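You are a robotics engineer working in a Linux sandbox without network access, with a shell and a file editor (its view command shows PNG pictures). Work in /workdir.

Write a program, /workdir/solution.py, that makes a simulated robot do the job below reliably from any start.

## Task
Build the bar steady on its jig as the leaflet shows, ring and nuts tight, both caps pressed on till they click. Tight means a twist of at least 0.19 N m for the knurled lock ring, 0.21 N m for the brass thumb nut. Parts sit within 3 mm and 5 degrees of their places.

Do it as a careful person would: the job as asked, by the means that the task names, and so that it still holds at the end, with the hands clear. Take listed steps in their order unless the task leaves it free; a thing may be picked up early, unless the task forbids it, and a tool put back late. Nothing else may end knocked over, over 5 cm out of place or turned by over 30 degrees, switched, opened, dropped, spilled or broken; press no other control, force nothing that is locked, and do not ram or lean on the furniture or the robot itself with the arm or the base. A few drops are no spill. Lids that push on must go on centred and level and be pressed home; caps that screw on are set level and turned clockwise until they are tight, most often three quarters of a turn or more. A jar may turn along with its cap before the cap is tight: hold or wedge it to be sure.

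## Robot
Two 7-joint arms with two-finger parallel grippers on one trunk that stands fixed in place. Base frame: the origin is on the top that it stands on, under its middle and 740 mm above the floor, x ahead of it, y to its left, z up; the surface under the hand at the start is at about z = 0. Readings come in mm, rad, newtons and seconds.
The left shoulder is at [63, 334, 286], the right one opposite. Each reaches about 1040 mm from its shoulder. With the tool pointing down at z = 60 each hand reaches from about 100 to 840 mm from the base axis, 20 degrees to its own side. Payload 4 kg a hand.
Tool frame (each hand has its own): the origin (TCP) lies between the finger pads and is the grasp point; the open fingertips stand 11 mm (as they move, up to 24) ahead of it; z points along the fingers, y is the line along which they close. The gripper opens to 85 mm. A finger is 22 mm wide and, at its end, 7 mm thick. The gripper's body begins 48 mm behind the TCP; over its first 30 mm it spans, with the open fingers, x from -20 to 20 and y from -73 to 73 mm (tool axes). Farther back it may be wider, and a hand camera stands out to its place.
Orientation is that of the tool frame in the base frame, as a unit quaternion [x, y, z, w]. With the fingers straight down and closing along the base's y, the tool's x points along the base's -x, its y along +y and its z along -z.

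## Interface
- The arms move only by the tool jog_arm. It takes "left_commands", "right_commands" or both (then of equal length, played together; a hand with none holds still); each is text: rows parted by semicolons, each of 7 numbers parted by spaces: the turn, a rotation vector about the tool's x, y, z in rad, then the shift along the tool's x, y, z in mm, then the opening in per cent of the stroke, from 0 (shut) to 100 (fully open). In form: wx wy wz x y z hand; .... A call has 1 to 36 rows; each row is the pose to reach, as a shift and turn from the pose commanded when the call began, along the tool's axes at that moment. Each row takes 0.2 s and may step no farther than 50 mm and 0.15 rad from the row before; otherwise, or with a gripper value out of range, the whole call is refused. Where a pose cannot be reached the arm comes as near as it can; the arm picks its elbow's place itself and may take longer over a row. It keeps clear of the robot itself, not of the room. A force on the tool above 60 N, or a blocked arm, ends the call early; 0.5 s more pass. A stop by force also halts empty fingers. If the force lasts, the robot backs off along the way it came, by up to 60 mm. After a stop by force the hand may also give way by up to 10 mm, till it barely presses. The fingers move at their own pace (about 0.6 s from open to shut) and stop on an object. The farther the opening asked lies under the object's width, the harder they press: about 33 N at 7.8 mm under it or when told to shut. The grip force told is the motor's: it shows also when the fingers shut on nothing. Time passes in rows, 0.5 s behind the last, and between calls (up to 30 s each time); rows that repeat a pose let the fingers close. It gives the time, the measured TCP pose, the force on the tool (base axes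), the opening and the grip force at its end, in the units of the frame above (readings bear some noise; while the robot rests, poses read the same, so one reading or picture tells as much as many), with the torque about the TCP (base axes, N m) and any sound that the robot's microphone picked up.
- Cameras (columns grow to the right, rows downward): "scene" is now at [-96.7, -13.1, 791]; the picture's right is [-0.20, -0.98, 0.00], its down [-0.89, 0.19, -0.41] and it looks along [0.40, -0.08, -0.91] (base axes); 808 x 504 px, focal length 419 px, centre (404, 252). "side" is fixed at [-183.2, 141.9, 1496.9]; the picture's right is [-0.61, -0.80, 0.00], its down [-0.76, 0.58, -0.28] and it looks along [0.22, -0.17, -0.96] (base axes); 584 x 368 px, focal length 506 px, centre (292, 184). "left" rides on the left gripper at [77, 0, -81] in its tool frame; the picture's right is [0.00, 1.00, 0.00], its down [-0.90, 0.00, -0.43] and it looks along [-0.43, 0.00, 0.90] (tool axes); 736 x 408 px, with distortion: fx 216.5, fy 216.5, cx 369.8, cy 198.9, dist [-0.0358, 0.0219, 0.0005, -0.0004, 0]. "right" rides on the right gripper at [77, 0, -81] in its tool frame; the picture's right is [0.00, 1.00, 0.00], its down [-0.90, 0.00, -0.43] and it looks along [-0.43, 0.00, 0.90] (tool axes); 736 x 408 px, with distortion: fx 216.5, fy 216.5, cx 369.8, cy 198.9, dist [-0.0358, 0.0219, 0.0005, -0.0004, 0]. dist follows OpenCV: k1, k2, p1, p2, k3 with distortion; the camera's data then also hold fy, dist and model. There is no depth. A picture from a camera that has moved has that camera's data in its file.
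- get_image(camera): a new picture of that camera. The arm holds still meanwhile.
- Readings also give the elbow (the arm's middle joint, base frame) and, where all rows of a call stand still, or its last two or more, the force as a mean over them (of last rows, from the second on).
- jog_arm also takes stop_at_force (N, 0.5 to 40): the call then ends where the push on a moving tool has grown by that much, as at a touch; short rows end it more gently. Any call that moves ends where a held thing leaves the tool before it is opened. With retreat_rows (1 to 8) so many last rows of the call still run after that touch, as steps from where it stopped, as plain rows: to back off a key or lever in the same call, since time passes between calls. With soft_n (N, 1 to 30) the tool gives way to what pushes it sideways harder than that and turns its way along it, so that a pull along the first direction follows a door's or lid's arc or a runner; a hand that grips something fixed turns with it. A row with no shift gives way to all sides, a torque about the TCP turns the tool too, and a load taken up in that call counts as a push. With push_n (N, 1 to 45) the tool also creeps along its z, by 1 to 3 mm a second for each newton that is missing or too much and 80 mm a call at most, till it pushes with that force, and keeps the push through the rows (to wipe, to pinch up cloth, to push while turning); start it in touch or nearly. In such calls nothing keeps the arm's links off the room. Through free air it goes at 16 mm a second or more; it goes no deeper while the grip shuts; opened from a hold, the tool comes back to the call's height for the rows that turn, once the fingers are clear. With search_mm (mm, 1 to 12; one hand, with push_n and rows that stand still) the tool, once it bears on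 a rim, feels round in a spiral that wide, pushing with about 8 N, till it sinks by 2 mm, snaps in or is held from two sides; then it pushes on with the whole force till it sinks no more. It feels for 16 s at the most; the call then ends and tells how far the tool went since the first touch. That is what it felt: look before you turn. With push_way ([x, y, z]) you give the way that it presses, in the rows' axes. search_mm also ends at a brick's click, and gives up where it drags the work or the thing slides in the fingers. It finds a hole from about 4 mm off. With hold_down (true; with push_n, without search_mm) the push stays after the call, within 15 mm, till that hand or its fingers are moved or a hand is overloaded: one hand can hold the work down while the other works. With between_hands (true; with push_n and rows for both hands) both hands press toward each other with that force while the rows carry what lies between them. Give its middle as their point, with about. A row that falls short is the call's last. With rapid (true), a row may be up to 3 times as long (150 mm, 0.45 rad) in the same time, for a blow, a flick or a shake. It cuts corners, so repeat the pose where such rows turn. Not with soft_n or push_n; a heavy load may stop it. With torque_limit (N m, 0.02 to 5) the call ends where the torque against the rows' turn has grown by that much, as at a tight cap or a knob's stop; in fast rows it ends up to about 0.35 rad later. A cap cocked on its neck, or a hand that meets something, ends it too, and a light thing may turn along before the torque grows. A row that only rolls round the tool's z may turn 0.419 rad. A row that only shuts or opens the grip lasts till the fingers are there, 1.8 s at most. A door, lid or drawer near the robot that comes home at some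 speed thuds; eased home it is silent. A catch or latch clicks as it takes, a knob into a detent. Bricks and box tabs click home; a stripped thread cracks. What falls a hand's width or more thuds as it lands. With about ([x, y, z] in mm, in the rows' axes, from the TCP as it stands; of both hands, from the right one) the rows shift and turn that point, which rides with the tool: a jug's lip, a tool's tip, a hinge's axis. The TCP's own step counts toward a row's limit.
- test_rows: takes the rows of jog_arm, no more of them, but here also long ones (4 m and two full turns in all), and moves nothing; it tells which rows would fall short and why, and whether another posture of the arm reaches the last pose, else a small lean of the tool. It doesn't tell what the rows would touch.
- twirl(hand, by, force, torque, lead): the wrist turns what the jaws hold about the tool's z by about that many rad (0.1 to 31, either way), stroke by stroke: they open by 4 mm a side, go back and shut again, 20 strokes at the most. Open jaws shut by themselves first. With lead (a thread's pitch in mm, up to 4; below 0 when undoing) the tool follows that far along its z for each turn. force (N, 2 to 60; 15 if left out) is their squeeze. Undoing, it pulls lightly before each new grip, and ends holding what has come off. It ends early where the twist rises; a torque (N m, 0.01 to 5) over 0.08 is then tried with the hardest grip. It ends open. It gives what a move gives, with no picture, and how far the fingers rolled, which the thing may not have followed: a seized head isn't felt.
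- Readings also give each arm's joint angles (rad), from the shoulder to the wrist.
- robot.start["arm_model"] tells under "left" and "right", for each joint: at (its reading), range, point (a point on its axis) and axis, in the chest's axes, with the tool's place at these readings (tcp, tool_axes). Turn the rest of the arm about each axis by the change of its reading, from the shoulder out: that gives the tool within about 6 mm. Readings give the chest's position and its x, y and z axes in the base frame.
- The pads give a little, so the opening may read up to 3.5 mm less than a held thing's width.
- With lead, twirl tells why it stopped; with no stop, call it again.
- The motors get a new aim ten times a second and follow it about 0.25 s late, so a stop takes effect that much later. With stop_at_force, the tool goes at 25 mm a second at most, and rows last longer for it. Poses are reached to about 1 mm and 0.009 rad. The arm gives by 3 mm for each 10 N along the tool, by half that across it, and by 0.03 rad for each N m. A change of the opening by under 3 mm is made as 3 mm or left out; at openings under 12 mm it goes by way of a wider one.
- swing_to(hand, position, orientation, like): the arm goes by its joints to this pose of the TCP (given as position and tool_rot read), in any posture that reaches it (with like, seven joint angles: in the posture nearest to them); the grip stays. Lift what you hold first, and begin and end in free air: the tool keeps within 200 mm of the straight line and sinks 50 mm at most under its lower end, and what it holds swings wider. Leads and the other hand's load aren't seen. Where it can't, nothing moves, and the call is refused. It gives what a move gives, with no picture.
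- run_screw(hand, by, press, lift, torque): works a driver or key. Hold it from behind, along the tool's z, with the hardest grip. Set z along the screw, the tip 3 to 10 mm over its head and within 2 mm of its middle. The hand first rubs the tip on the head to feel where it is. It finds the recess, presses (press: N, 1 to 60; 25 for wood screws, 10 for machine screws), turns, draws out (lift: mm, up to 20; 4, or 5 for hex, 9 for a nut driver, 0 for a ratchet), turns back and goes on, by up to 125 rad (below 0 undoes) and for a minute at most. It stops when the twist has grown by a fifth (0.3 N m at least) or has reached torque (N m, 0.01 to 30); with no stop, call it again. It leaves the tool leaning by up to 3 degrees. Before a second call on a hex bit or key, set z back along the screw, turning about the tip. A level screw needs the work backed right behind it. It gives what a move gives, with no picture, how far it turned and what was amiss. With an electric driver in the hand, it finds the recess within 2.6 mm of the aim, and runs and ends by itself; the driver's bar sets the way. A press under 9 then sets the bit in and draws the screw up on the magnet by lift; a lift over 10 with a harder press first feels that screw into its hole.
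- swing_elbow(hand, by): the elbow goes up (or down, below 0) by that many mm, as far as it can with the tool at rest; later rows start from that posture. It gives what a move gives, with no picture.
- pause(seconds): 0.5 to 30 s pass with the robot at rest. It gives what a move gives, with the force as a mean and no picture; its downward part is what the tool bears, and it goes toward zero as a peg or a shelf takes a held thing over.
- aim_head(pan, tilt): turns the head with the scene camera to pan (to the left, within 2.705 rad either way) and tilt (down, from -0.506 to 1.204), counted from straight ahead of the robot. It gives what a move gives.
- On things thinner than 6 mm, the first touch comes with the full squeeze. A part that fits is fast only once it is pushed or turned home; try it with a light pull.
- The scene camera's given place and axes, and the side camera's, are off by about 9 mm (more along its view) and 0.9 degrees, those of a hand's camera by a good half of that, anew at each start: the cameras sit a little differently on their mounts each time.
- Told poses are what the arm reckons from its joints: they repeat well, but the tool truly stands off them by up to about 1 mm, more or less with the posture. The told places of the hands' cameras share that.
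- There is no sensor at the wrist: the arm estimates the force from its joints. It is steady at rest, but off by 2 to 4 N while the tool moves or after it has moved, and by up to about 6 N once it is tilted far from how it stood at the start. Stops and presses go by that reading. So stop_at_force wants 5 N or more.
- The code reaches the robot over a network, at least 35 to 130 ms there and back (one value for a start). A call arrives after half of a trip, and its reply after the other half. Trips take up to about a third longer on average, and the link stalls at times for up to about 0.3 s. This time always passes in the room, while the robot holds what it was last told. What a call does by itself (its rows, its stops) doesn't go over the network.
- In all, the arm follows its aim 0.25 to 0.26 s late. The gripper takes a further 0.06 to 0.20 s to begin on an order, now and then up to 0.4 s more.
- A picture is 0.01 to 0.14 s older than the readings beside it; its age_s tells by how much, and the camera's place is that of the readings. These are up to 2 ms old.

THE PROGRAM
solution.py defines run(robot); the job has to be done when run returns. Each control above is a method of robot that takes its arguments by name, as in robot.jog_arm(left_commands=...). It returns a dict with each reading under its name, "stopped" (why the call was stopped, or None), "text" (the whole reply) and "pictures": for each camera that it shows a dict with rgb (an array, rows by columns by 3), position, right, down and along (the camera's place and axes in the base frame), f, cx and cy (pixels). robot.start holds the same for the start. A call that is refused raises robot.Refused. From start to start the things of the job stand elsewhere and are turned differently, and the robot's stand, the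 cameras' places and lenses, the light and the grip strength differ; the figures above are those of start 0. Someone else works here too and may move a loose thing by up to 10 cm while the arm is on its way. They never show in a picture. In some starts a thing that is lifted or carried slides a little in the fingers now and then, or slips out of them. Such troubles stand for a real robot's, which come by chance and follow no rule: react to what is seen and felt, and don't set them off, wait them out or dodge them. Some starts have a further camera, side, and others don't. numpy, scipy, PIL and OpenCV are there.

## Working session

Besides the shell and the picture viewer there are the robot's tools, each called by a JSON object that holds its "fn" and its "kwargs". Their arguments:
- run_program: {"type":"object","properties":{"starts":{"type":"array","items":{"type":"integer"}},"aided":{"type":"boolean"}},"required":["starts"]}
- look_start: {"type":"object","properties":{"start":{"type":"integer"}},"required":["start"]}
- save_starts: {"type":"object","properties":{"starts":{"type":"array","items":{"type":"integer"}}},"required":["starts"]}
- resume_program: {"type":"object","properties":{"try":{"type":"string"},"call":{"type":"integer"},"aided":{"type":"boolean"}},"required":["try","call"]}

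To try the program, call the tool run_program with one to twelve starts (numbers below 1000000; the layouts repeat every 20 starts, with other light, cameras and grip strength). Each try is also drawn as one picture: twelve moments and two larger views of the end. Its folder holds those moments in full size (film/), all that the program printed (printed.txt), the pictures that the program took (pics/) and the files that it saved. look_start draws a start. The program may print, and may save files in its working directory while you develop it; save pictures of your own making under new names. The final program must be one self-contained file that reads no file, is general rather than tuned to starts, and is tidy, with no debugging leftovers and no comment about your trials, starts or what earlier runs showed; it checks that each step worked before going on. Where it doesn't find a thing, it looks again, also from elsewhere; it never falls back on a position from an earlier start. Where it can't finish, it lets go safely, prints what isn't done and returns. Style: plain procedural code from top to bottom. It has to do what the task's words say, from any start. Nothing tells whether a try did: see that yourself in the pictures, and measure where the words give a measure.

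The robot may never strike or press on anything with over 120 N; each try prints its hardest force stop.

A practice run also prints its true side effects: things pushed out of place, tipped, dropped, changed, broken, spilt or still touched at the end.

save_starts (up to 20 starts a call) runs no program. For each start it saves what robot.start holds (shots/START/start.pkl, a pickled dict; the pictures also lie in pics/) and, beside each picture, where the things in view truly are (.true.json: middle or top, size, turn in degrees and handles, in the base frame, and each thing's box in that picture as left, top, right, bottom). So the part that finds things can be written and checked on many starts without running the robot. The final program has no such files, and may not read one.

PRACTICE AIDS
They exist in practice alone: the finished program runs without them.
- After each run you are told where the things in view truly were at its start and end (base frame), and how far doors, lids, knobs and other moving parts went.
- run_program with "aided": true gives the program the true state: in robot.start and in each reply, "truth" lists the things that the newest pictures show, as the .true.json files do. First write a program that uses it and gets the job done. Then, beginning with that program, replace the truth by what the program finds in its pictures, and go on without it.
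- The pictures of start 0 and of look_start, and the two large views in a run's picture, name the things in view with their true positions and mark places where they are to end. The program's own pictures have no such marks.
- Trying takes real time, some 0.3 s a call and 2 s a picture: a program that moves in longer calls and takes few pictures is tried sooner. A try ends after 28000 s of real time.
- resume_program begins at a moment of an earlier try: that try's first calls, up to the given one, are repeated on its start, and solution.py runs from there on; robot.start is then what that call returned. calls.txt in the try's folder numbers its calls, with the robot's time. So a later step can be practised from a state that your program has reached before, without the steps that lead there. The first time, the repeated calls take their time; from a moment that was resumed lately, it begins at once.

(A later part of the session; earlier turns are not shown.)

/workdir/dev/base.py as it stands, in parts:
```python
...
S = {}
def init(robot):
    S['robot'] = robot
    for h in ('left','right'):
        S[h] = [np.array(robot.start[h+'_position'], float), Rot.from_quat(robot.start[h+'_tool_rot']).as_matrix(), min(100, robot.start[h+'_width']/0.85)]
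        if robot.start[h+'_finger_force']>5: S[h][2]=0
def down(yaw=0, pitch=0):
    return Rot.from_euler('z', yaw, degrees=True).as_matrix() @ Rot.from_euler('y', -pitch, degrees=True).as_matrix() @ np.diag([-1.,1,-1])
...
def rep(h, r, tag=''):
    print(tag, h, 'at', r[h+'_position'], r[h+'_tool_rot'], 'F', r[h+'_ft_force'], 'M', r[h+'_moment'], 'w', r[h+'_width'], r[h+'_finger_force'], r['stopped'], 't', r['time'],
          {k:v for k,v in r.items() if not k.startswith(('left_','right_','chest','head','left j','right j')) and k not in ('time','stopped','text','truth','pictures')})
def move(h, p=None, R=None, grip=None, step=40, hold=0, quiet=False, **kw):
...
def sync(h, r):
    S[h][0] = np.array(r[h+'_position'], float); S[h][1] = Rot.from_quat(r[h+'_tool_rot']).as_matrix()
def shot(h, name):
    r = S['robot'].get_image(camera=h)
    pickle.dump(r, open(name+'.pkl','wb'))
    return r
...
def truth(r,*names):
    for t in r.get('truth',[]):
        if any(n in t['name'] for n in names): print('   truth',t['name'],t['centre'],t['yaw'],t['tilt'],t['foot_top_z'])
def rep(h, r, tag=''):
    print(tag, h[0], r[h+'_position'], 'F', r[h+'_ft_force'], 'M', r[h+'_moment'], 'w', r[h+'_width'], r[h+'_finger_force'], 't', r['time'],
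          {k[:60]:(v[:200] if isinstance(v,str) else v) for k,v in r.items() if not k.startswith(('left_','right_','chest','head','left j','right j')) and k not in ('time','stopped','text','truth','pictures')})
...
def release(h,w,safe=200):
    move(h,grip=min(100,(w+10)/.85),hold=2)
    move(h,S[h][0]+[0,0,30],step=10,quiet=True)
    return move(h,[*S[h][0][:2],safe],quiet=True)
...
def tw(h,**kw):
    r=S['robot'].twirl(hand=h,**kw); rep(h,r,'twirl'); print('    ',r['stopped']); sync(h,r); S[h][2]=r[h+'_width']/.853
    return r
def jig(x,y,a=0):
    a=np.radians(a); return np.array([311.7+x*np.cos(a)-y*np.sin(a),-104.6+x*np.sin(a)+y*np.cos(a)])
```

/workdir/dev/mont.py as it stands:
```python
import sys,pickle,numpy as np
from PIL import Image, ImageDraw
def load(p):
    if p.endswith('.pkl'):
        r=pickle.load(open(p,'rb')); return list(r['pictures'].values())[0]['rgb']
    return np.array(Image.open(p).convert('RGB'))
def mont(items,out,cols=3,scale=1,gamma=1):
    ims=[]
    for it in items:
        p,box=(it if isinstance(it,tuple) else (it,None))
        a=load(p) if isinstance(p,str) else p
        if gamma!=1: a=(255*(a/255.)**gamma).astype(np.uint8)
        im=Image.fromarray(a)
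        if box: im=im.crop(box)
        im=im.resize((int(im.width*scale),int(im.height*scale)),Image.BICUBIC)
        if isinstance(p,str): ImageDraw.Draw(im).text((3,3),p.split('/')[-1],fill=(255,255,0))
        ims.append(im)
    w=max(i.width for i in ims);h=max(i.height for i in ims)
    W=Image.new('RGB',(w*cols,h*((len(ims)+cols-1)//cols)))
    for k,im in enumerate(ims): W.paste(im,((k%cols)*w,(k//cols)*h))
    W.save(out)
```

View /workdir/start0/pics/000_scene.png

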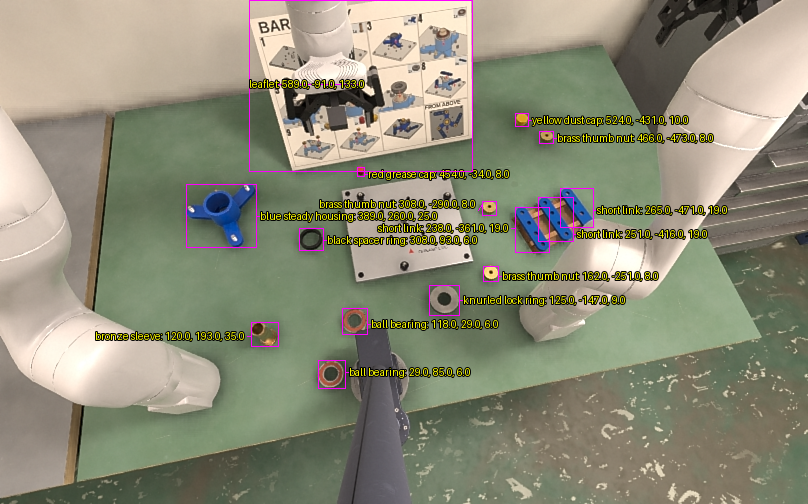

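```bash
cd /workdir && cat runs/009_start0/printed.txt | cut -c1-260 | tail -50; tail -5 runs/009_start0/calls.txt | cut -c1-200; cat shots/0/pics/000_scene.true.json | head -c 3000
```

```text
[ 381.7  -104.6    53.76] l [381.7, -104.8, 61.0] F [1.0, 1.4, -1.4] M [-0.29, 0.12, 0.1] w 27.6 32.8 t 350.4 {'stopped in row 5 (left hand)': "the force on the tool changed by as much as was asked; the commanded pose now lies on the row's line, as far along a
roll 4.90 l [382.7, -104.4, 61.3] F [1.7, 2.8, -1.9] M [-0.27, -0.26, 0.09] w 27.6 11.8 t 356.3 {}
       [0.38, 1.169, -1.199, 1.452, 1.108, 1.281, 1.813] [0.178, 0.984, 0.001, 0.0] 1798147644
roll -4.90 l [381.6, -105.3, 61.4] F [2.0, 1.2, -0.2] M [-0.21, 0.23, 0.02] w 36.9 0.1 t 361.7 {}
       [1.492, 1.056, 1.107, 1.506, -0.983, 1.204, -1.62] [0.766, 0.643, 0.0, 0.0] 1798147649
roll 4.90 l [382.2, -104.3, 60.5] F [1.8, 1.1, 0.3] M [-0.13, 0.06, 0.07] w 27.6 8.6 t 368.1 {}
       [0.457, 1.031, -0.934, 1.457, 0.88, 1.107, 1.946] [0.182, 0.983, 0.0, -0.001] 1798147666
roll -4.90 l [381.7, -105.0, 60.2] F [-0.5, -0.4, 0.4] M [-0.02, -0.17, -0.13] w 36.9 0.1 t 373.5 {}
       [1.518, 1.098, 1.182, 1.508, -1.044, 1.253, -1.59] [0.766, 0.643, 0.002, 0.0] 1798147671
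roll 4.90 l [380.9, -104.1, 58.4] F [0.2, 0.8, -1.0] M [-0.02, -0.09, 0.11] w 27.6 12.4 t 377.5 {'stopped in row 4 (left hand)': 'the torque grew by the amount asked; the commanded pose is now the measured one'}
       [1.274, 0.873, 0.6, 1.494, -0.55, 0.953, -1.026] [0.967, 0.253, 0.003, -0.004] 1798147678
   truth brass thumb nut [382.0, -105.0, 42.0] 34.0 0 [34.0, 50.0]
   truth brass thumb nut [162.0, -251.0, 8.0] -123.0 0 [0.0, 16.0]
   truth brass thumb nut [466.0, -473.0, 8.0] 2.0 0 [0.0, 16.0]
roll -1.00 l [380.5, -105.6, 59.2] F [-1.2, -0.2, -0.5] M [-0.04, -0.24, -0.01] w 37.2 0.1 t 379.8 {}
       [1.543, 1.148, 1.262, 1.508, -1.107, 1.314, -1.686] [0.724, 0.69, 0.003, -0.001] 1798147682
[ 380.54 -104.22   58.7 ] l [381.2, -104.4, 58.6] F [1.1, 1.3, -0.9] M [-0.26, -0.28, 0.14] w 27.6 32.5 t 381.0 {}
roll 0.04 l [381.0, -104.4, 58.6] F [2.9, -0.1, -2.0] M [-0.17, -0.13, 0.03] w 27.6 33.1 t 381.8 {}
       [1.536, 1.141, 1.25, 1.508, -1.1, 1.309, -1.641] [0.74, 0.673, 0.002, -0.002] 1798147687
roll 0.04 l [380.7, -104.4, 58.6] F [1.3, 0.7, -0.7] M [-0.09, -0.03, -0.09] w 27.6 33.2 t 382.6 {}
       [1.536, 1.14, 1.244, 1.504, -1.091, 1.306, -1.611] [0.751, 0.66, 0.004, -0.003] 1798147688
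roll 0.04 l [380.7, -104.4, 58.6] F [-0.4, 1.4, 1.2] M [-0.31, -0.2, -0.06] w 27.6 32.9 t 383.4 {}
       [1.534, 1.134, 1.237, 1.504, -1.084, 1.3, -1.574] [0.764, 0.645, 0.004, -0.003] 1798147690
roll 0.04 l [380.5, -104.6, 58.8] F [-0.3, -0.4, 1.6] M [0.04, -0.1, 0.04] w 27.6 32.7 t 384.1 {}
       [1.532, 1.131, 1.229, 1.504, -1.079, 1.293, -1.536] [0.778, 0.629, 0.004, -0.004] 1798147692
roll 0.04 l [380.5, -104.6, 58.8] F [-1.4, 0.9, -0.4] M [-0.18, -0.08, 0.0] w 27.6 32.8 t 384.9 {}
       [1.531, 1.126, 1.222, 1.504, -1.073, 1.288, -1.501] [0.79, 0.614, 0.004, -0.004] 1798147695
roll 0.04 l [380.4, -104.6, 58.8] F [-0.6, 1.9, -0.1] M [-0.25, -0.16, 0.03] w 27.6 32.7 t 385.7 {}
       [1.529, 1.122, 1.215, 1.504, -1.068, 1.283, -1.463] [0.802, 0.597, 0.004, -0.004] 1798147696
roll 0.04 l [380.4, -104.6, 58.7] F [0.0, 0.8, 0.2] M [-0.16, -0.09, -0.02] w 27.6 32.6 t 386.5 {}
       [1.527, 1.117, 1.208, 1.504, -1.063, 1.276, -1.426] [0.813, 0.582, 0.003, -0.003] 1798147699
roll 0.04 l [380.3, -104.6, 58.7] F [-1.8, 1.3, 0.5] M [-0.27, -0.25, -0.08] w 27.6 33.1 t 387.2 {}
       [1.524, 1.114, 1.199, 1.506, -1.056, 1.271, -1.389] [0.825, 0.566, 0.003, -0.003] 1798147701
roll 0.04 l [380.3, -104.6, 58.7] F [-0.4, 1.5, -0.6] M [-0.35, 0.02, 0.01] w 27.6 33.0 t 388.0 {}
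       [1.522, 1.108, 1.192, 1.506, -1.051, 1.265, -1.353] [0.836, 0.549, 0.003, -0.003] 1798147703
roll 0.04 l [380.2, -104.5, 58.7] F [-0.9, 1.0, -0.5] M [-0.09, -0.19, 0.04] w 27.6 32.5 t 388.8 {}
       [1.524, 1.112, 1.199, 1.506, -1.056, 1.269, -1.302] [0.849, 0.529, 0.003, -0.003] 1798147705
roll 0.04 l [380.2, -104.5, 58.7] F [1.9, 0.7, -0.9] M [-0.19, 0.19, 0.05] w 27.6 32.9 t 389.6 {}
       [1.522, 1.108, 1.19, 1.508, -1.051, 1.264, -1.271] [0.858, 0.514, 0.002, -0.003] 1798147707
roll 0.04 l [380.1, -104.5, 58.7] F [1.0, 2.1, -0.2] M [-0.26, 0.06, -0.05] w 27.6 32.6 t 390.4 {}
       [1.52, 1.103, 1.183, 1.508, -1.044, 1.258, -1.234] [0.868, 0.497, 0.002, -0.003] 1798147709
   truth blue steady housing [325.0, -105.0, 37.0] -90.0 0 [12.0, 62.0]
   truth brass thumb nut [382.0, -105.0, 42.0] 7.0 0 [34.0, 50.0]
   truth brass thumb nut [162.0, -251.0, 8.0] -123.0 0 [0.0, 16.0]
   truth brass thumb nut [466.0, -473.0, 8.0] 2.0 0 [0.0, 16.0]
[ 380.94 -104.33   58.64] l [380.1, -104.4, 58.7] F [1.5, 2.0, -0.1] M [-0.22, 0.06, -0.06] w 37.7 0.0 t 392.0 {}
   truth blue steady housing [325.0, -105.0, 37.0] -90.0 0 [12.0, 62.0]
   truth brass thumb nut [382.0, -105.0, 42.0] 7.0 0 [34.0, 50.0]
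   truth brass thumb nut [162.0, -251.0, 8.0] -123.0 0 [0.0, 16.0]
   truth brass thumb nut [466.0, -473.0, 8.0] 2.0 0 [0.0, 16.0]
171 390.4 s get_image
172 392.0 s jog_arm
173 393.4 s jog_arm
174 394.6 s jog_arm
175 394.6 s get_image
{"time_s": 0.0, "things": [{"name": "bronze sleeve", "centre": [120.0, 193.0, 35.0], "size": [32.0, 32.0, 70.0], "yaw": 140.0, "tilt": 0, "foot_top_z": [0.0, 70.0], "box": [251, 322, 278, 346]}, {"name": "blue steady housing", "centre": [389.0, 260.0, 25.0], "size": [149.0, 142.0, 50.0], "yaw": 105.0, "tilt": 0, "foot_top_z": [0.0, 50.0], "box": [186, 184, 256, 247]}, {"name": "ball bearing", "centre": [118.0, 29.0, 6.0], "size": [47.0, 47.0, 12.0], "yaw": -149.0, "tilt": 0, "foot_top_z": [0.0, 12.0], "box": [342, 308, 367, 334]}, {"name": "ball bearing", "centre": [29.0, 85.0, 6.0], "size": [47.0, 47.0, 12.0], "yaw": -5.0, "tilt": 0, "foot_top_z": [0.0, 12.0], "box": [318, 360, 345, 388]}, {"name": "black spacer ring", "centre": [308.0, 93.0, 6.0], "size": [47.0, 47.0, 12.0], "yaw": 25.0, "tilt": 0, "foot_top_z": [0.0, 12.0], "box": [299, 228, 323, 250]}, {"name": "short link", "centre": [238.0, -361.0, 19.0], "size": [107.0, 25.0, 8.0], "yaw": 14.0, "tilt": 0, "foot_top_z": [15.0, 23.0], "box": [515, 207, 549, 252]}, {"name": "short link", "centre": [251.0, -416.0, 19.0], "size": [107.0, 25.0, 8.0], "yaw": 14.0, "tilt": 0, "foot_top_z": [15.0, 23.0], "box": [538, 197, 573, 241]}, {"name": "short link", "centre": [265.0, -471.0, 19.0], "size": [107.0, 25.0, 8.0], "yaw": 14.0, "tilt": 0, "foot_top_z": [15.0, 23.0], "box": [560, 188, 593, 227]}, {"name": "knurled lock ring", "centre": [125.0, -147.0, 9.0], "size": [56.0, 56.0, 18.0], "yaw": 95.0, "tilt": 0, "foot_top_z": [0.0, 18.0], "box": [429, 285, 459, 315]}, {"name": "brass thumb nut",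 "centre": [308.0, -290.0, 8.0], "size": [28.0, 28.0, 16.0], "yaw": -162.0, "tilt": 0, "foot_top_z": [0.0, 16.0], "box": [482, 201, 496, 215]}, {"name": "brass thumb nut", "centre": [162.0, -251.0, 8.0], "size": [28.0, 28.0, 16.0], "yaw": -123.0, "tilt": 0, "foot_top_z": [0.0, 16.0], "box": [483, 266, 498, 281]}, {"name": "brass thumb nut", "centre": [466.0, -473.0, 8.0], "size": [28.0, 28.0, 16.0], "yaw": 2.0, "tilt": 0, "foot_top_z": [0.0, 16.0], "box": [539, 131, 553, 143]}, {"name": "yellow dust cap", "centre": [524.0, -431.0, 10.0], "size": [27.0, 26.0, 20.0], "yaw": 34.0, "tilt": 0, "foot_top_z": [0.0, 20.0], "box": [515, 113, 528, 126]}, {"name": "red grease cap", "centre": [454.0, -34.0, 8.0], "size": [14.0, 14.0, 15.0], "yaw": -36.0, "tilt": 0, "foot_top_z": [0.0, 15.0], "box": [357, 167, 364, 176]}, {"name": "leaflet", "centre": [589.0, -91.0, 133.0], "size": [420.0, 193.0, 265.0], "yaw": -88.0, "tilt": 0, "foot_top_z": [0.0, 265.0], "box": [249, 0, 472, 171]}, {"name": "rusty tack plate", "centre": [450.0, -980.0, 225.0], "size": [160.0, 110.0, 10.0], "yaw": 0.0, "tilt": 0, "foot_top_z": [220.0, 230.0]}]}
```

```bash
cd /workdir && grep -v "^\[" runs/007_start0/printed.txt | cut -c1-330 | tail -70 | grep -i -E "position|rolled|stopp|truth|width|twist|moment" ; echo; tail -42 runs/008_start0/printed.txt | cut -c1-300 | grep -v "162.0, -251\|466.0, -473"
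```

```text
right_moment: [-0.07, -0.04, -0.17]
right_width: 57.2
chest position: [-0.1, 0.1, 285.9]
fingers rolled: 6.301
   truth bronze sleeve [312.0, -105.0, 47.0] 143.0 0 [12.0, 82.0]
   truth blue steady housing [325.0, -105.0, 37.0] -90.0 0 [12.0, 62.0]
   truth knurled lock ring [312.0, -105.0, 69.0] 95.0 0 [60.0, 78.0]
left_position: [312.8, -103.9, 84.4]
left_moment: [-0.27, -0.08, 0.0]
left_width: 70.5
right_position: [351.6, -560.1, 299.7]
right_moment: [-0.09, -0.05, -0.19]
right_width: 57.2
chest position: [-0.1, 0.1, 285.9]
fingers rolled: 6.301
   truth bronze sleeve [312.0, -105.0, 47.0] 143.0 0 [12.0, 82.0]
   truth blue steady housing [325.0, -105.0, 37.0] -90.0 0 [12.0, 62.0]
   truth knurled lock ring [312.0, -104.0, 67.0] 94.0 0 [58.0, 76.0]
left_position: [311.7, -105.0, 85.2]
left_moment: [-0.32, -0.01, 0.0]
left_width: 69.9
right_position: [351.6, -560.1, 299.7]
right_moment: [-0.09, -0.06, -0.16]
right_width: 57.2
chest position: [-0.1, 0.1, 285.9]
fingers rolled: 5.655
stopped: the twist at the wrist rose to the torque asked for
   truth bronze sleeve [312.0, -105.0, 47.0] 143.0 0 [12.0, 82.0]
   truth blue steady housing [325.0, -105.0, 37.0] -89.0 0 [12.0, 62.0]
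   truth knurled lock ring [312.0, -105.0, 66.0] 97.0 0 [57.0, 75.0]

[ 311.77 -185.47   43.47] l [311.3, -185.8, 43.4] F [-0.3, -0.4, -0.1] M [-0.01, -0.17, 0.06] w 0.0 24.4 t 380.6 {}
   truth short link [382.0, -64.0, 26.0] -90.0 0 [22.0, 30.0]
   truth short link [251.0, -416.0, 19.0] 14.0 0 [15.0, 23.0]
   truth short link [265.0, -471.0, 19.0] 14.0 0 [15.0, 23.0]
   truth wooden link rest [251.0, -416.0, 8.0] 14.0 0 [0.0, 15.0]
[ 311.49 -185.67   43.43] l [311.3, -185.8, 43.3] F [-0.4, -0.4, 0.0] M [-0.02, -0.16, 0.05] w 34.8 0.0 t 382.3 {}
   truth blue steady housing [325.0, -105.0, 37.0] -90.0 0 [12.0, 62.0]
   truth short link [382.0, -64.0, 26.0] -90.0 0 [22.0, 30.0]
   truth short link [251.0, -416.0, 19.0] 14.0 0 [15.0, 23.0]
   truth short link [265.0, -471.0, 19.0] 14.0 0 [15.0, 23.0]
[ 308.24 -289.82   26.91] l [307.9, -290.1, 27.2] F [0.9, 0.2, 3.8] M [0.0, 0.07, -0.01] w 28.1 33.0 t 393.3 {}
[ 308. -290.  200.] l [307.9, -289.4, 200.0] F [0.5, 1.3, -1.6] M [-0.25, -0.01, -0.01] w 28.1 32.8 t 395.8 {}
[276.7  -43.98  67.76] l [277.0, -43.5, 67.4] F [-0.1, 1.4, -1.2] M [-0.23, -0.15, 0.04] w 28.1 32.8 t 400.1 {}
[276.7  -43.98  54.76] l [276.5, -43.8, 63.4] F [-0.7, 0.9, 0.6] M [-0.2, -0.21, 0.03] w 27.6 33.7 t 401.5 {'stopped in row 4 (left hand)': "the force on the tool changed by as much as was asked; the commanded pose now lies on the row's line, as far along as the tool got"}
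   truth brass thumb nut [277.0, -45.0, 44.0] -163.0 0 [36.0, 52.0]
twirl l [277.0, -43.8, 63.4] F [0.2, -0.6, 0.0] M [-0.05, -0.09, 0.02] w 41.6 0.1 t 423.6 {'fingers rolled': 6.301, 'strokes': 3}
     None
   truth brass thumb nut [278.0, -44.0, 43.0] -164.0 0 [35.0, 51.0]
twirl l [277.0, -44.0, 63.7] F [-0.2, -0.1, -0.9] M [0.03, -0.15, -0.03] w 41.6 0.0 t 455.9 {'fingers rolled': 6.301, 'strokes': 4}
     None
   truth brass thumb nut [278.0, -44.0, 41.0] -166.0 0 [33.0, 49.0]
twirl l [277.0, -43.9, 64.9] F [0.7, -1.4, -0.5] M [0.12, 0.03, 0.08] w 41.6 0.1 t 488.2 {'fingers rolled': 6.301, 'strokes': 4}
     None
   truth brass thumb nut [277.0, -44.0, 40.0] -167.0 0 [32.0, 48.0]
twirl l [277.5, -44.0, 66.4] F [0.6, -1.1, -2.5] M [0.05, -0.01, 0.05] w 41.6 0.1 t 520.9 {'fingers rolled': 6.301, 'strokes': 4}
     None
   truth brass thumb nut [277.0, -44.0, 39.0] -170.0 0 [31.0, 47.0]
twirl l [276.4, -44.0, 69.8] F [1.0, 1.0, 0.6] M [-0.21, 0.03, 0.06] w 0.0 17.4 t 561.7 {'fingers rolled': 4.869, 'strokes': 4}
     the grip shut on nothing
   truth brass thumb nut [278.0, -44.0, 38.0] -85.0 0 [30.0, 46.0]
```

```bash
cd /workdir && cat > dev/e9.py <<'EOF'
def roll(h,a,grip,step=0.41,dz=0,hold=0,**kw):
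    n=int(np.ceil(abs(a)/step))
    rows=';'.join('0 0 %.4f 0 0 %.3f %.2f'%(a*min(k,n)/n,dz*min(k,n)/n,grip) for k in range(1,n+1+hold))
    r=S['robot'].jog_arm(**{h+'_commands':rows},**kw)
    p,R,_=S[h]; S[h]=[p+R[:,2]*dz,R@Rot.from_rotvec([0,0,a]).as_matrix(),grip]
    if r['stopped'] or any('out of reach' in k for k in r): sync(h,r)
    rep(h,r,'roll %.2f'%a); print('      ',r[h+'_joint angles'],'yaw %.1f'%yawof(r,h))
    return r
def yawof(r,h):
    R=Rot.from_quat(r[h+'_tool_rot']).as_matrix(); return np.degrees(np.arctan2(-R[1,0],-R[0,0]))%360
def nut(r):
    for t in r.get('truth',[]):
        if 'nut' in t['name'] and t['centre'][2]>20: print('   truth',t['centre'],t['yaw'],t['foot_top_z'])
def run(robot):
    init(robot)
    P=jig(70,0)
    move('left',[*P,130],down(215),grip=38/.853,quiet=True)
    move('left',[*P,70],quiet=True)
    move('left',[*P,58.5],step=8,quiet=True)
    for k in range(6):
        move('left',grip=(28-3.0)/.853,quiet=True)
        r=roll('left',3.0,(28-3.0)/.853,dz=0.6)
        r=shot('left','nut_t'); nut(r)
        move('left',grip=36/.853,quiet=True)
        roll('left',-3.0,36/.853)
        move('left',[*P,58.5-(k+1)*0.6],down(215),quiet=True)
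    move('left',grip=0,hold=1)
    for k in range(30):
        r=roll('left',0.1,0,hold=2)
        r=shot('left','nut_t'); nut(r)
    release('left',28)
    r=shot('left','nut_t'); truth(r,'nut','housing')
EOF
cat dev/base.py dev/e9.py > solution.py
```

```text
(no output)
```

{"fn": "resume_program", "kwargs": {"try": "009_start0", "call": 175, "aided": true}}

```text
start 0: the program ran to its end; ended at 496 s after 104 calls; force stops 0; side effects: none; picture: runs/010_start0/film.png
truly, at the start (base frame, mm): bronze sleeve middle [120.0, 193.0, 35.0], turned 140.0 degrees; blue steady housing middle [389.0, 260.0, 25.0], turned 105.0 degrees; ball bearing middle [118.0, 29.0, 6.0], turned -149.0 degrees; ball bearing middle [29.0, 85.0, 6.0], turned -5.0 degrees; black spacer ring middle [308.0, 93.0, 6.0], turned 25.0 degrees; short link middle [238.0, -361.0, 19.0], turned 14.0 degrees; short link middle [251.0, -416.0, 19.0], turned 14.0 degrees; short link middle [265.0, -471.0, 19.0], turned 14.0 degrees; knurled lock ring middle [125.0, -147.0, 9.0], turned 95.0 degrees; brass thumb nut middle [308.0, -290.0, 8.0], turned -162.0 degrees; brass thumb nut middle [162.0, -251.0, 8.0], turned -123.0 degrees; brass thumb nut middle [466.0, -473.0, 8.0], turned 2.0 degrees; yellow dust cap middle [524.0, -431.0, 10.0], turned 34.0 degrees; red grease cap middle [454.0, -34.0, 8.0], turned -36.0 degrees; leaflet middle [589.0, -91.0, 133.0], turned -88.0 degrees; rusty tack plate middle [450.0, -980.0, 225.0], turned 0.0 degrees
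truly, at the end (base frame, mm): bronze sleeve middle [312.0, -105.0, 47.0], turned 144.0 degrees; blue steady housing middle [325.0, -105.0, 37.0], turned -90.0 degrees; short link middle [382.0, -64.0, 26.0], turned -90.0 degrees; short link middle [251.0, -416.0, 19.0], turned 14.0 degrees; short link middle [265.0, -471.0, 19.0], turned 14.0 degrees; knurled lock ring middle [312.0, -105.0, 66.0], turned 96.0 degrees; brass thumb nut middle [382.0, -106.0, 38.0], turned -32.0 degrees; brass thumb nut middle [162.0, -251.0, 8.0], turned -123.0 degrees; brass thumb nut middle [466.0, -473.0, 8.0], turned 2.0 degrees; yellow dust cap middle [524.0, -431.0, 10.0], turned 34.0 degrees; red grease cap middle [454.0, -34.0, 8.0], turned -36.0 degrees; leaflet middle [589.0, -91.0, 133.0], turned -88.0 degrees; wooden link rest middle [251.0, -416.0, 8.0], turned 14.0 degrees; rusty tack plate middle [450.0, -980.0, 225.0], turned 0.0 degrees
] F [1.1, 0.2, 0.3] M [-0.05, -0.04, 0.18] w 27.6 32.9 t 477.9 {}
       [1.182, 0.845, 0.438, 1.496, -0.421, 0.897, 0.874] yaw 95.2
   truth [382.0, -106.0, 38.0] -26.0 [30.0, 46.0]
roll 0.10 l [381.4, -104.6, 54.8] F [0.3, -0.4, 0.3] M [-0.02, -0.09, 0.23] w 27.6 32.1 t 479.2 {}
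       [1.166, 0.841, 0.412, 1.496, -0.396, 0.89, 0.951] yaw 89.7
   truth [382.0, -106.0, 38.0] -30.0 [30.0, 46.0]
roll 0.10 l [381.3, -104.5, 54.4] F [0.1, -0.5, -1.4] M [-0.06, -0.1, 0.13] w 28.1 32.8 t 481.2 {}
       [1.15, 0.836, 0.38, 1.496, -0.367, 0.881, 1.035] yaw 83.5
   truth [382.0, -106.0, 38.0] -31.0 [30.0, 46.0]
roll 0.10 l [381.3, -104.4, 54.6] F [0.3, 2.8, -0.2] M [-0.18, -0.14, 0.06] w 27.6 33.3 t 482.5 {}
       [1.145, 0.836, 0.372, 1.494, -0.356, 0.881, 1.126] yaw 77.9
   truth [382.0, -106.0, 38.0] -31.0 [30.0, 46.0]
roll 0.10 l [381.1, -105.4, 54.6] F [-0.3, 0.5, -0.8] M [-0.21, -0.12, 0.33] w 27.6 32.7 t 483.8 {}
       [1.131, 0.833, 0.342, 1.492, -0.328, 0.874, 1.204] yaw 72.0
   truth [382.0, -106.0, 38.0] -31.0 [30.0, 46.0]
roll 0.10 l [381.4, -104.6, 54.8] F [0.2, 1.5, 2.3] M [-0.26, -0.08, 0.31] w 27.6 33.0 t 485.0 {}
       [1.114, 0.829, 0.314, 1.492, -0.302, 0.871, 1.279] yaw 66.7
   truth [382.0, -106.0, 38.0] -31.0 [30.0, 46.0]
roll 0.10 l [381.3, -104.6, 54.9] F [0.4, 1.4, 0.6] M [-0.19, -0.11, 0.25] w 28.1 32.8 t 487.1 {}
       [1.098, 0.826, 0.284, 1.492, -0.272, 0.864, 1.36] yaw 60.7
   truth [382.0, -106.0, 38.0] -31.0 [30.0, 46.0]
roll 0.10 l [381.5, -104.3, 55.1] F [1.2, 1.7, 0.4] M [-0.24, -0.05, 0.08] w 28.1 33.0 t 488.3 {}
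       [1.08, 0.822, 0.257, 1.492, -0.244, 0.859, 1.435] yaw 55.2
   truth [382.0, -106.0, 38.0] -32.0 [30.0, 46.0]
roll 0.10 l [380.9, -104.9, 55.5] F [-0.1, -0.3, 0.6] M [0.01, -0.03, 0.2] w 27.6 32.6 t 489.6 {}
       [1.073, 0.819, 0.246, 1.497, -0.243, 0.853, 1.543] yaw 49.0
   truth [382.0, -105.0, 38.0] -32.0 [30.0, 47.0]
roll 0.10 l [381.4, -104.6, 55.8] F [0.0, 0.8, 0.6] M [-0.2, -0.06, 0.15] w 27.6 32.7 t 490.9 {}
       [1.058, 0.819, 0.22, 1.489, -0.213, 0.859, 1.614] yaw 43.7
   truth [382.0, -106.0, 38.0] -32.0 [30.0, 47.0]
[ 381.5  -104.53   55.36] l [381.7, -104.9, 54.8] F [0.8, 0.0, -0.6] M [-0.04, -0.1, 0.05] w 38.5 0.1 t 493.1 {}
   truth blue steady housing [325.0, -105.0, 37.0] -90.0 0 [12.0, 62.0]
   truth brass thumb nut [382.0, -106.0, 38.0] -32.0 0 [30.0, 46.0]
   truth brass thumb nut [162.0, -251.0, 8.0] -123.0 0 [0.0, 16.0]
   truth brass thumb nut [466.0, -473.0, 8.0] 2.0 0 [0.0, 16.0]
```

```bash
cd /workdir && python3 - <<'EOF'
import re
L=open('runs/010_start0/printed.txt').read().split('\n')
out=''
for l in L:
    if l.startswith('roll'):
        m=re.match(r'roll (\S+) l (\[.*?\]) F (\[.*?\]) M (\[.*?\]) w (\S+) (\S+) t (\S+) (.*)',l); out+='\n%s %s Mz %s gf %s t %s %s'%(m[1],m[2],m[4].split(',')[2],m[6],m[7],m[8][:60])
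    elif 'yaw' in l: out+=' yaw'+l.split('yaw')[1]
    elif 'truth [' in l: out+=l
print(out)
EOF
```

```text
3.00 [382.3, -104.7, 59.0] Mz  0.06] gf 7.2 t 402.1 {} yaw 42.7   truth [382.0, -105.0, 41.0] -165.0 [33.0, 49.0]
-3.00 [381.6, -104.8, 58.2] Mz  -0.08] gf 0.0 t 406.0 {} yaw 215.2
3.00 [381.6, -104.6, 58.4] Mz  0.04] gf 6.3 t 411.1 {} yaw 43.1   truth [382.0, -105.0, 41.0] 32.0 [33.0, 49.0]
-3.00 [381.3, -105.6, 58.1] Mz  -0.04] gf 0.0 t 415.1 {} yaw 215.2
3.00 [382.3, -104.6, 58.1] Mz  0.04] gf 9.5 t 419.6 {} yaw 43.1   truth [382.0, -105.0, 40.0] -140.0 [32.0, 48.0]
-3.00 [382.2, -106.0, 57.8] Mz  -0.04] gf 0.1 t 423.6 {} yaw 215.5
3.00 [382.5, -104.8, 56.9] Mz  -0.07] gf 8.3 t 428.3 {} yaw 43.0   truth [382.0, -105.0, 39.0] 56.0 [31.0, 47.0]
-3.00 [382.0, -105.7, 56.5] Mz  0.0] gf 0.0 t 432.2 {} yaw 215.0
3.00 [382.8, -104.7, 56.7] Mz  -0.06] gf 6.8 t 436.8 {} yaw 42.8   truth [382.0, -105.0, 39.0] -105.0 [31.0, 47.0]
-3.00 [381.7, -105.3, 55.8] Mz  0.0] gf 0.1 t 440.8 {} yaw 214.9
3.00 [381.9, -104.5, 56.0] Mz  -0.05] gf 8.4 t 445.5 {} yaw 43.1   truth [382.0, -104.0, 38.0] 81.0 [30.0, 46.0]
-3.00 [381.5, -105.4, 55.9] Mz  -0.02] gf 0.1 t 449.4 {} yaw 215.4
0.10 [381.4, -104.4, 55.5] Mz  0.08] gf 32.7 t 452.6 {} yaw 209.7   truth [382.0, -106.0, 38.0] 75.0 [30.0, 46.0]
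0.10 [381.4, -104.4, 55.5] Mz  0.03] gf 32.7 t 453.8 {} yaw 203.7   truth [382.0, -106.0, 38.0] 69.0 [30.0, 46.0]
0.10 [381.4, -104.4, 55.5] Mz  0.01] gf 32.6 t 455.1 {} yaw 197.8   truth [382.0, -106.0, 38.0] 63.0 [30.0, 46.0]
0.10 [381.4, -104.4, 55.5] Mz  -0.07] gf 33.7 t 456.4 {} yaw 192.4   truth [382.0, -106.0, 38.0] 58.0 [30.0, 46.0]
0.10 [381.4, -104.4, 55.5] Mz  0.14] gf 33.4 t 457.6 {} yaw 186.7   truth [382.0, -106.0, 38.0] 52.0 [30.0, 46.0]
0.10 [381.4, -104.4, 55.5] Mz  -0.03] gf 32.6 t 458.9 {} yaw 181.0   truth [382.0, -106.0, 38.0] 46.0 [30.0, 46.0]
0.10 [381.4, -104.5, 55.5] Mz  0.0] gf 32.5 t 460.2 {} yaw 175.2   truth [382.0, -106.0, 38.0] 40.0 [30.0, 46.0]
0.10 [381.4, -104.5, 55.5] Mz  0.08] gf 32.9 t 461.5 {} yaw 169.2   truth [382.0, -106.0, 38.0] 34.0 [30.0, 46.0]
0.10 [381.4, -104.5, 55.5] Mz  -0.01] gf 32.5 t 462.8 {} yaw 163.6   truth [382.0, -106.0, 38.0] 29.0 [30.0, 46.0]
0.10 [381.4, -104.5, 55.5] Mz  0.03] gf 32.4 t 464.0 {} yaw 157.7   truth [382.0, -106.0, 38.0] 23.0 [30.0, 46.0]
0.10 [381.4, -104.5, 55.5] Mz  0.09] gf 32.8 t 465.3 {} yaw 152.1   truth [382.0, -106.0, 38.0] 17.0 [30.0, 46.0]
0.10 [381.4, -104.5, 55.5] Mz  -0.04] gf 32.6 t 466.6 {} yaw 146.6   truth [382.0, -106.0, 38.0] 12.0 [30.0, 46.0]
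0.10 [381.4, -104.5, 55.5] Mz  0.1] gf 32.6 t 467.8 {} yaw 140.8   truth [382.0, -106.0, 38.0] 6.0 [30.0, 46.0]
0.10 [381.4, -104.5, 55.5] Mz  0.09] gf 32.5 t 469.1 {} yaw 134.8   truth [382.0, -106.0, 38.0] 0.0 [30.0, 46.0]
0.10 [381.4, -104.5, 55.5] Mz  0.08] gf 32.7 t 470.4 {} yaw 129.4   truth [382.0, -106.0, 38.0] -5.0 [30.0, 46.0]
0.10 [381.5, -104.6, 55.5] Mz  0.0] gf 32.8 t 471.6 {} yaw 123.5   truth [382.0, -106.0, 38.0] -11.0 [30.0, 46.0]
0.10 [381.5, -104.6, 55.5] Mz  -0.04] gf 32.5 t 472.9 {} yaw 118.2   truth [382.0, -106.0, 38.0] -17.0 [30.0, 46.0]
0.10 [381.5, -104.6, 55.5] Mz  0.1] gf 32.6 t 474.2 {} yaw 112.3   truth [382.0, -106.0, 38.0] -22.0 [30.0, 46.0]
0.10 [381.4, -104.5, 55.0] Mz  0.1] gf 33.0 t 475.4 {} yaw 106.5   truth [382.0, -106.0, 38.0] -23.0 [30.0, 46.0]
0.10 [381.4, -104.5, 54.8] Mz  0.15] gf 32.9 t 476.7 {} yaw 100.8   truth [382.0, -106.0, 38.0] -23.0 [30.0, 46.0]
0.10 [381.5, -104.4, 54.8] Mz  0.18] gf 32.9 t 477.9 {} yaw 95.2   truth [382.0, -106.0, 38.0] -26.0 [30.0, 46.0]
0.10 [381.4, -104.6, 54.8] Mz  0.23] gf 32.1 t 479.2 {} yaw 89.7   truth [382.0, -106.0, 38.0] -30.0 [30.0, 46.0]
0.10 [381.3, -104.5, 54.4] Mz  0.13] gf 32.8 t 481.2 {} yaw 83.5   truth [382.0, -106.0, 38.0] -31.0 [30.0, 46.0]
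0.10 [381.3, -104.4, 54.6] Mz  0.06] gf 33.3 t 482.5 {} yaw 77.9   truth [382.0, -106.0, 38.0] -31.0 [30.0, 46.0]
0.10 [381.1, -105.4, 54.6] Mz  0.33] gf 32.7 t 483.8 {} yaw 72.0   truth [382.0, -106.0, 38.0] -31.0 [30.0, 46.0]
0.10 [381.4, -104.6, 54.8] Mz  0.31] gf 33.0 t 485.0 {} yaw 66.7   truth [382.0, -106.0, 38.0] -31.0 [30.0, 46.0]
0.10 [381.3, -104.6, 54.9] Mz  0.25] gf 32.8 t 487.1 {} yaw 60.7   truth [382.0, -106.0, 38.0] -31.0 [30.0, 46.0]
0.10 [381.5, -104.3, 55.1] Mz  0.08] gf 33.0 t 488.3 {} yaw 55.2   truth [382.0, -106.0, 38.0] -32.0 [30.0, 46.0]
0.10 [380.9, -104.9, 55.5] Mz  0.2] gf 32.6 t 489.6 {} yaw 49.0   truth [382.0, -105.0, 38.0] -32.0 [30.0, 47.0]
0.10 [381.4, -104.6, 55.8] Mz  0.15] gf 32.7 t 490.9 {} yaw 43.7   truth [382.0, -106.0, 38.0] -32.0 [30.0, 47.0]
```

```bash
cd /workdir && tail -3 runs/010_start0/calls.txt && sed -n '1,/^def run/p' dev/e9.py | head -n -1 >> dev/base.py && cat > dev/e10.py <<'EOF'
def run(robot):
    init(robot)
    P=jig(70,0)
    move('left',[*P,100],down(160),grip=38/.853,quiet=True)
    move('left',[*P,70],quiet=True)
    for tq in (0.15,0.2,0.25,0.3,0.35,0.4,0.5,0.7):
        move('left',[*P,54.5],down(160),step=8,quiet=True)
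        print('torque',tq)
        r=tw('left',by=1.5,force=15,torque=tq); print(r['text'][-400:].replace('\n',' | '))
        r=shot('left','nut_t'); nut(r)
    move('left',[*P,54.5],down(200),step=8,quiet=True)
    move('left',grip=0,hold=1)
    for k in range(8):
        r=roll('left',0.2,0)
    r=shot('left','nut_t'); nut(r)
    for k in range(12):
        r=roll('left',-0.05,0)
        r=shot('left','nut_t'); nut(r)
    release('left',28)
    r=shot('left','nut_t'); truth(r,'nut','housing')
EOF
cat dev/base.py dev/e10.py > solution.py; python3 -c "
import sys; sys.path.insert(0,'dev')
from mont import *
import glob
print(sorted(glob.glob('runs/003_start0/nut*')+glob.glob('runs/004_start0/nut*')+glob.glob('runs/00*/cap*')))
"
```

```text
277 494.5 s jog_arm
278 495.7 s jog_arm
279 495.7 s get_image
['runs/002_start0/cap.pkl']
```

{"fn": "resume_program", "kwargs": {"try": "010_start0", "call": 279, "aided": true}}

```text
start 0: the program ran to its end; ended at 622 s after 65 calls; force stops 0; side effects: none; picture: runs/011_start0/film.png
truly, at the start (base frame, mm): bronze sleeve middle [120.0, 193.0, 35.0], turned 140.0 degrees; blue steady housing middle [389.0, 260.0, 25.0], turned 105.0 degrees; ball bearing middle [118.0, 29.0, 6.0], turned -149.0 degrees; ball bearing middle [29.0, 85.0, 6.0], turned -5.0 degrees; black spacer ring middle [308.0, 93.0, 6.0], turned 25.0 degrees; short link middle [238.0, -361.0, 19.0], turned 14.0 degrees; short link middle [251.0, -416.0, 19.0], turned 14.0 degrees; short link middle [265.0, -471.0, 19.0], turned 14.0 degrees; knurled lock ring middle [125.0, -147.0, 9.0], turned 95.0 degrees; brass thumb nut middle [308.0, -290.0, 8.0], turned -162.0 degrees; brass thumb nut middle [162.0, -251.0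, 8.0], turned -123.0 degrees; brass thumb nut middle [466.0, -473.0, 8.0], turned 2.0 degrees; yellow dust cap middle [524.0, -431.0, 10.0], turned 34.0 degrees; red grease cap middle [454.0, -34.0, 8.0], turned -36.0 degrees; leaflet middle [589.0, -91.0, 133.0], turned -88.0 degrees; rusty tack plate middle [450.0, -980.0, 225.0], turned 0.0 degrees
truly, at the end (base frame, mm): bronze sleeve middle [312.0, -105.0, 47.0], turned 144.0 degrees; blue steady housing middle [325.0, -105.0, 37.0], turned -90.0 degrees; short link middle [382.0, -64.0, 26.0], turned -90.0 degrees; short link middle [251.0, -416.0, 19.0], turned 14.0 degrees; short link middle [265.0, -471.0, 19.0], turned 14.0 degrees; knurled lock ring middle [312.0, -105.0, 66.0], turned 97.0 degrees; brass thumb nut middle [382.0, -105.0, 38.0], turned -33.0 degrees; brass thumb nut middle [162.0, -251.0, 8.0], turned -123.0 degrees; brass thumb nut middle [466.0, -473.0, 8.0], turned 2.0 degrees; yellow dust cap middle [524.0, -431.0, 10.0], turned 34.0 degrees; red grease cap middle [454.0, -34.0, 8.0], turned -36.0 degrees; leaflet middle [589.0, -91.0, 133.0], turned -88.0 degrees; wooden link rest middle [251.0, -416.0, 8.0], turned 14.0 degrees; rusty tack plate middle [450.0, -980.0, 225.0], turned 0.0 degrees
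2, -0.29] w 27.6 33.3 t 610.5 {}
       [0.831, 0.831, -0.173, 1.473, 0.166, 0.855, 0.051] yaw 116.5
   truth [382.0, -105.0, 38.0] -35.0 [30.0, 46.0]
roll -0.05 l [382.0, -105.1, 54.4] F [0.0, 1.1, -0.2] M [-0.32, -0.03, -0.22] w 27.6 32.7 t 611.4 {}
       [0.838, 0.829, -0.161, 1.475, 0.154, 0.853, 0.012] yaw 119.3
   truth [382.0, -105.0, 38.0] -34.0 [30.0, 46.0]
roll -0.05 l [381.7, -104.7, 54.4] F [2.2, 0.8, 0.4] M [0.04, -0.12, -0.17] w 28.1 33.0 t 612.2 {}
       [0.846, 0.826, -0.147, 1.48, 0.14, 0.846, -0.033] yaw 122.4
   truth [382.0, -105.0, 38.0] -34.0 [30.0, 46.0]
roll -0.05 l [381.8, -104.8, 54.3] F [1.8, 2.7, 0.0] M [-0.17, -0.06, -0.14] w 28.1 32.7 t 613.1 {}
       [0.853, 0.826, -0.133, 1.478, 0.127, 0.848, -0.073] yaw 125.2
   truth [382.0, -105.0, 38.0] -34.0 [30.0, 46.0]
roll -0.05 l [381.9, -105.0, 54.3] F [1.0, 1.1, 1.4] M [-0.13, -0.08, -0.19] w 27.6 33.6 t 614.0 {}
       [0.86, 0.826, -0.12, 1.477, 0.117, 0.848, -0.112] yaw 127.9
   truth [382.0, -105.0, 38.0] -34.0 [30.0, 46.0]
roll -0.05 l [381.9, -105.0, 54.3] F [0.6, 1.1, -0.3] M [-0.21, -0.02, -0.04] w 27.6 33.1 t 614.8 {}
       [0.869, 0.826, -0.106, 1.477, 0.103, 0.848, -0.152] yaw 131.0
   truth [382.0, -105.0, 38.0] -34.0 [30.0, 46.0]
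roll -0.05 l [381.9, -105.0, 54.2] F [1.9, 0.5, 0.1] M [-0.16, 0.17, -0.21] w 27.6 32.8 t 615.7 {}
       [0.874, 0.824, -0.096, 1.477, 0.091, 0.848, -0.188] yaw 133.5
   truth [382.0, -105.0, 38.0] -34.0 [30.0, 46.0]
roll -0.05 l [381.9, -105.0, 54.2] F [1.1, 0.4, -0.3] M [-0.06, 0.06, -0.38] w 27.3 32.5 t 616.6 {}
       [0.881, 0.824, -0.084, 1.478, 0.079, 0.846, -0.227] yaw 136.3
   truth [382.0, -105.0, 38.0] -33.0 [30.0, 46.0]
roll -0.05 l [382.0, -105.0, 54.2] F [1.2, -1.1, -2.4] M [0.07, 0.12, -0.39] w 27.6 32.7 t 617.4 {}
       [0.888, 0.822, -0.07, 1.478, 0.065, 0.846, -0.267] yaw 139.1
   truth [382.0, -105.0, 38.0] -33.0 [30.0, 46.0]
roll -0.05 l [382.0, -105.0, 54.1] F [0.4, -0.9, 0.0] M [0.06, -0.16, -0.19] w 27.6 32.9 t 618.3 {}
       [0.895, 0.822, -0.058, 1.478, 0.052, 0.845, -0.309] yaw 142.1
   truth [382.0, -105.0, 38.0] -33.0 [30.0, 46.0]
[ 381.23 -104.67   54.58] l [382.0, -105.0, 54.1] F [0.7, -0.8, 0.0] M [0.04, -0.05, 0.06] w 38.5 0.0 t 619.8 {}
   truth blue steady housing [325.0, -105.0, 37.0] -90.0 0 [12.0, 62.0]
   truth brass thumb nut [382.0, -105.0, 38.0] -33.0 0 [30.0, 46.0]
   truth brass thumb nut [162.0, -251.0, 8.0] -123.0 0 [0.0, 16.0]
   truth brass thumb nut [466.0, -473.0, 8.0] 2.0 0 [0.0, 16.0]
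```

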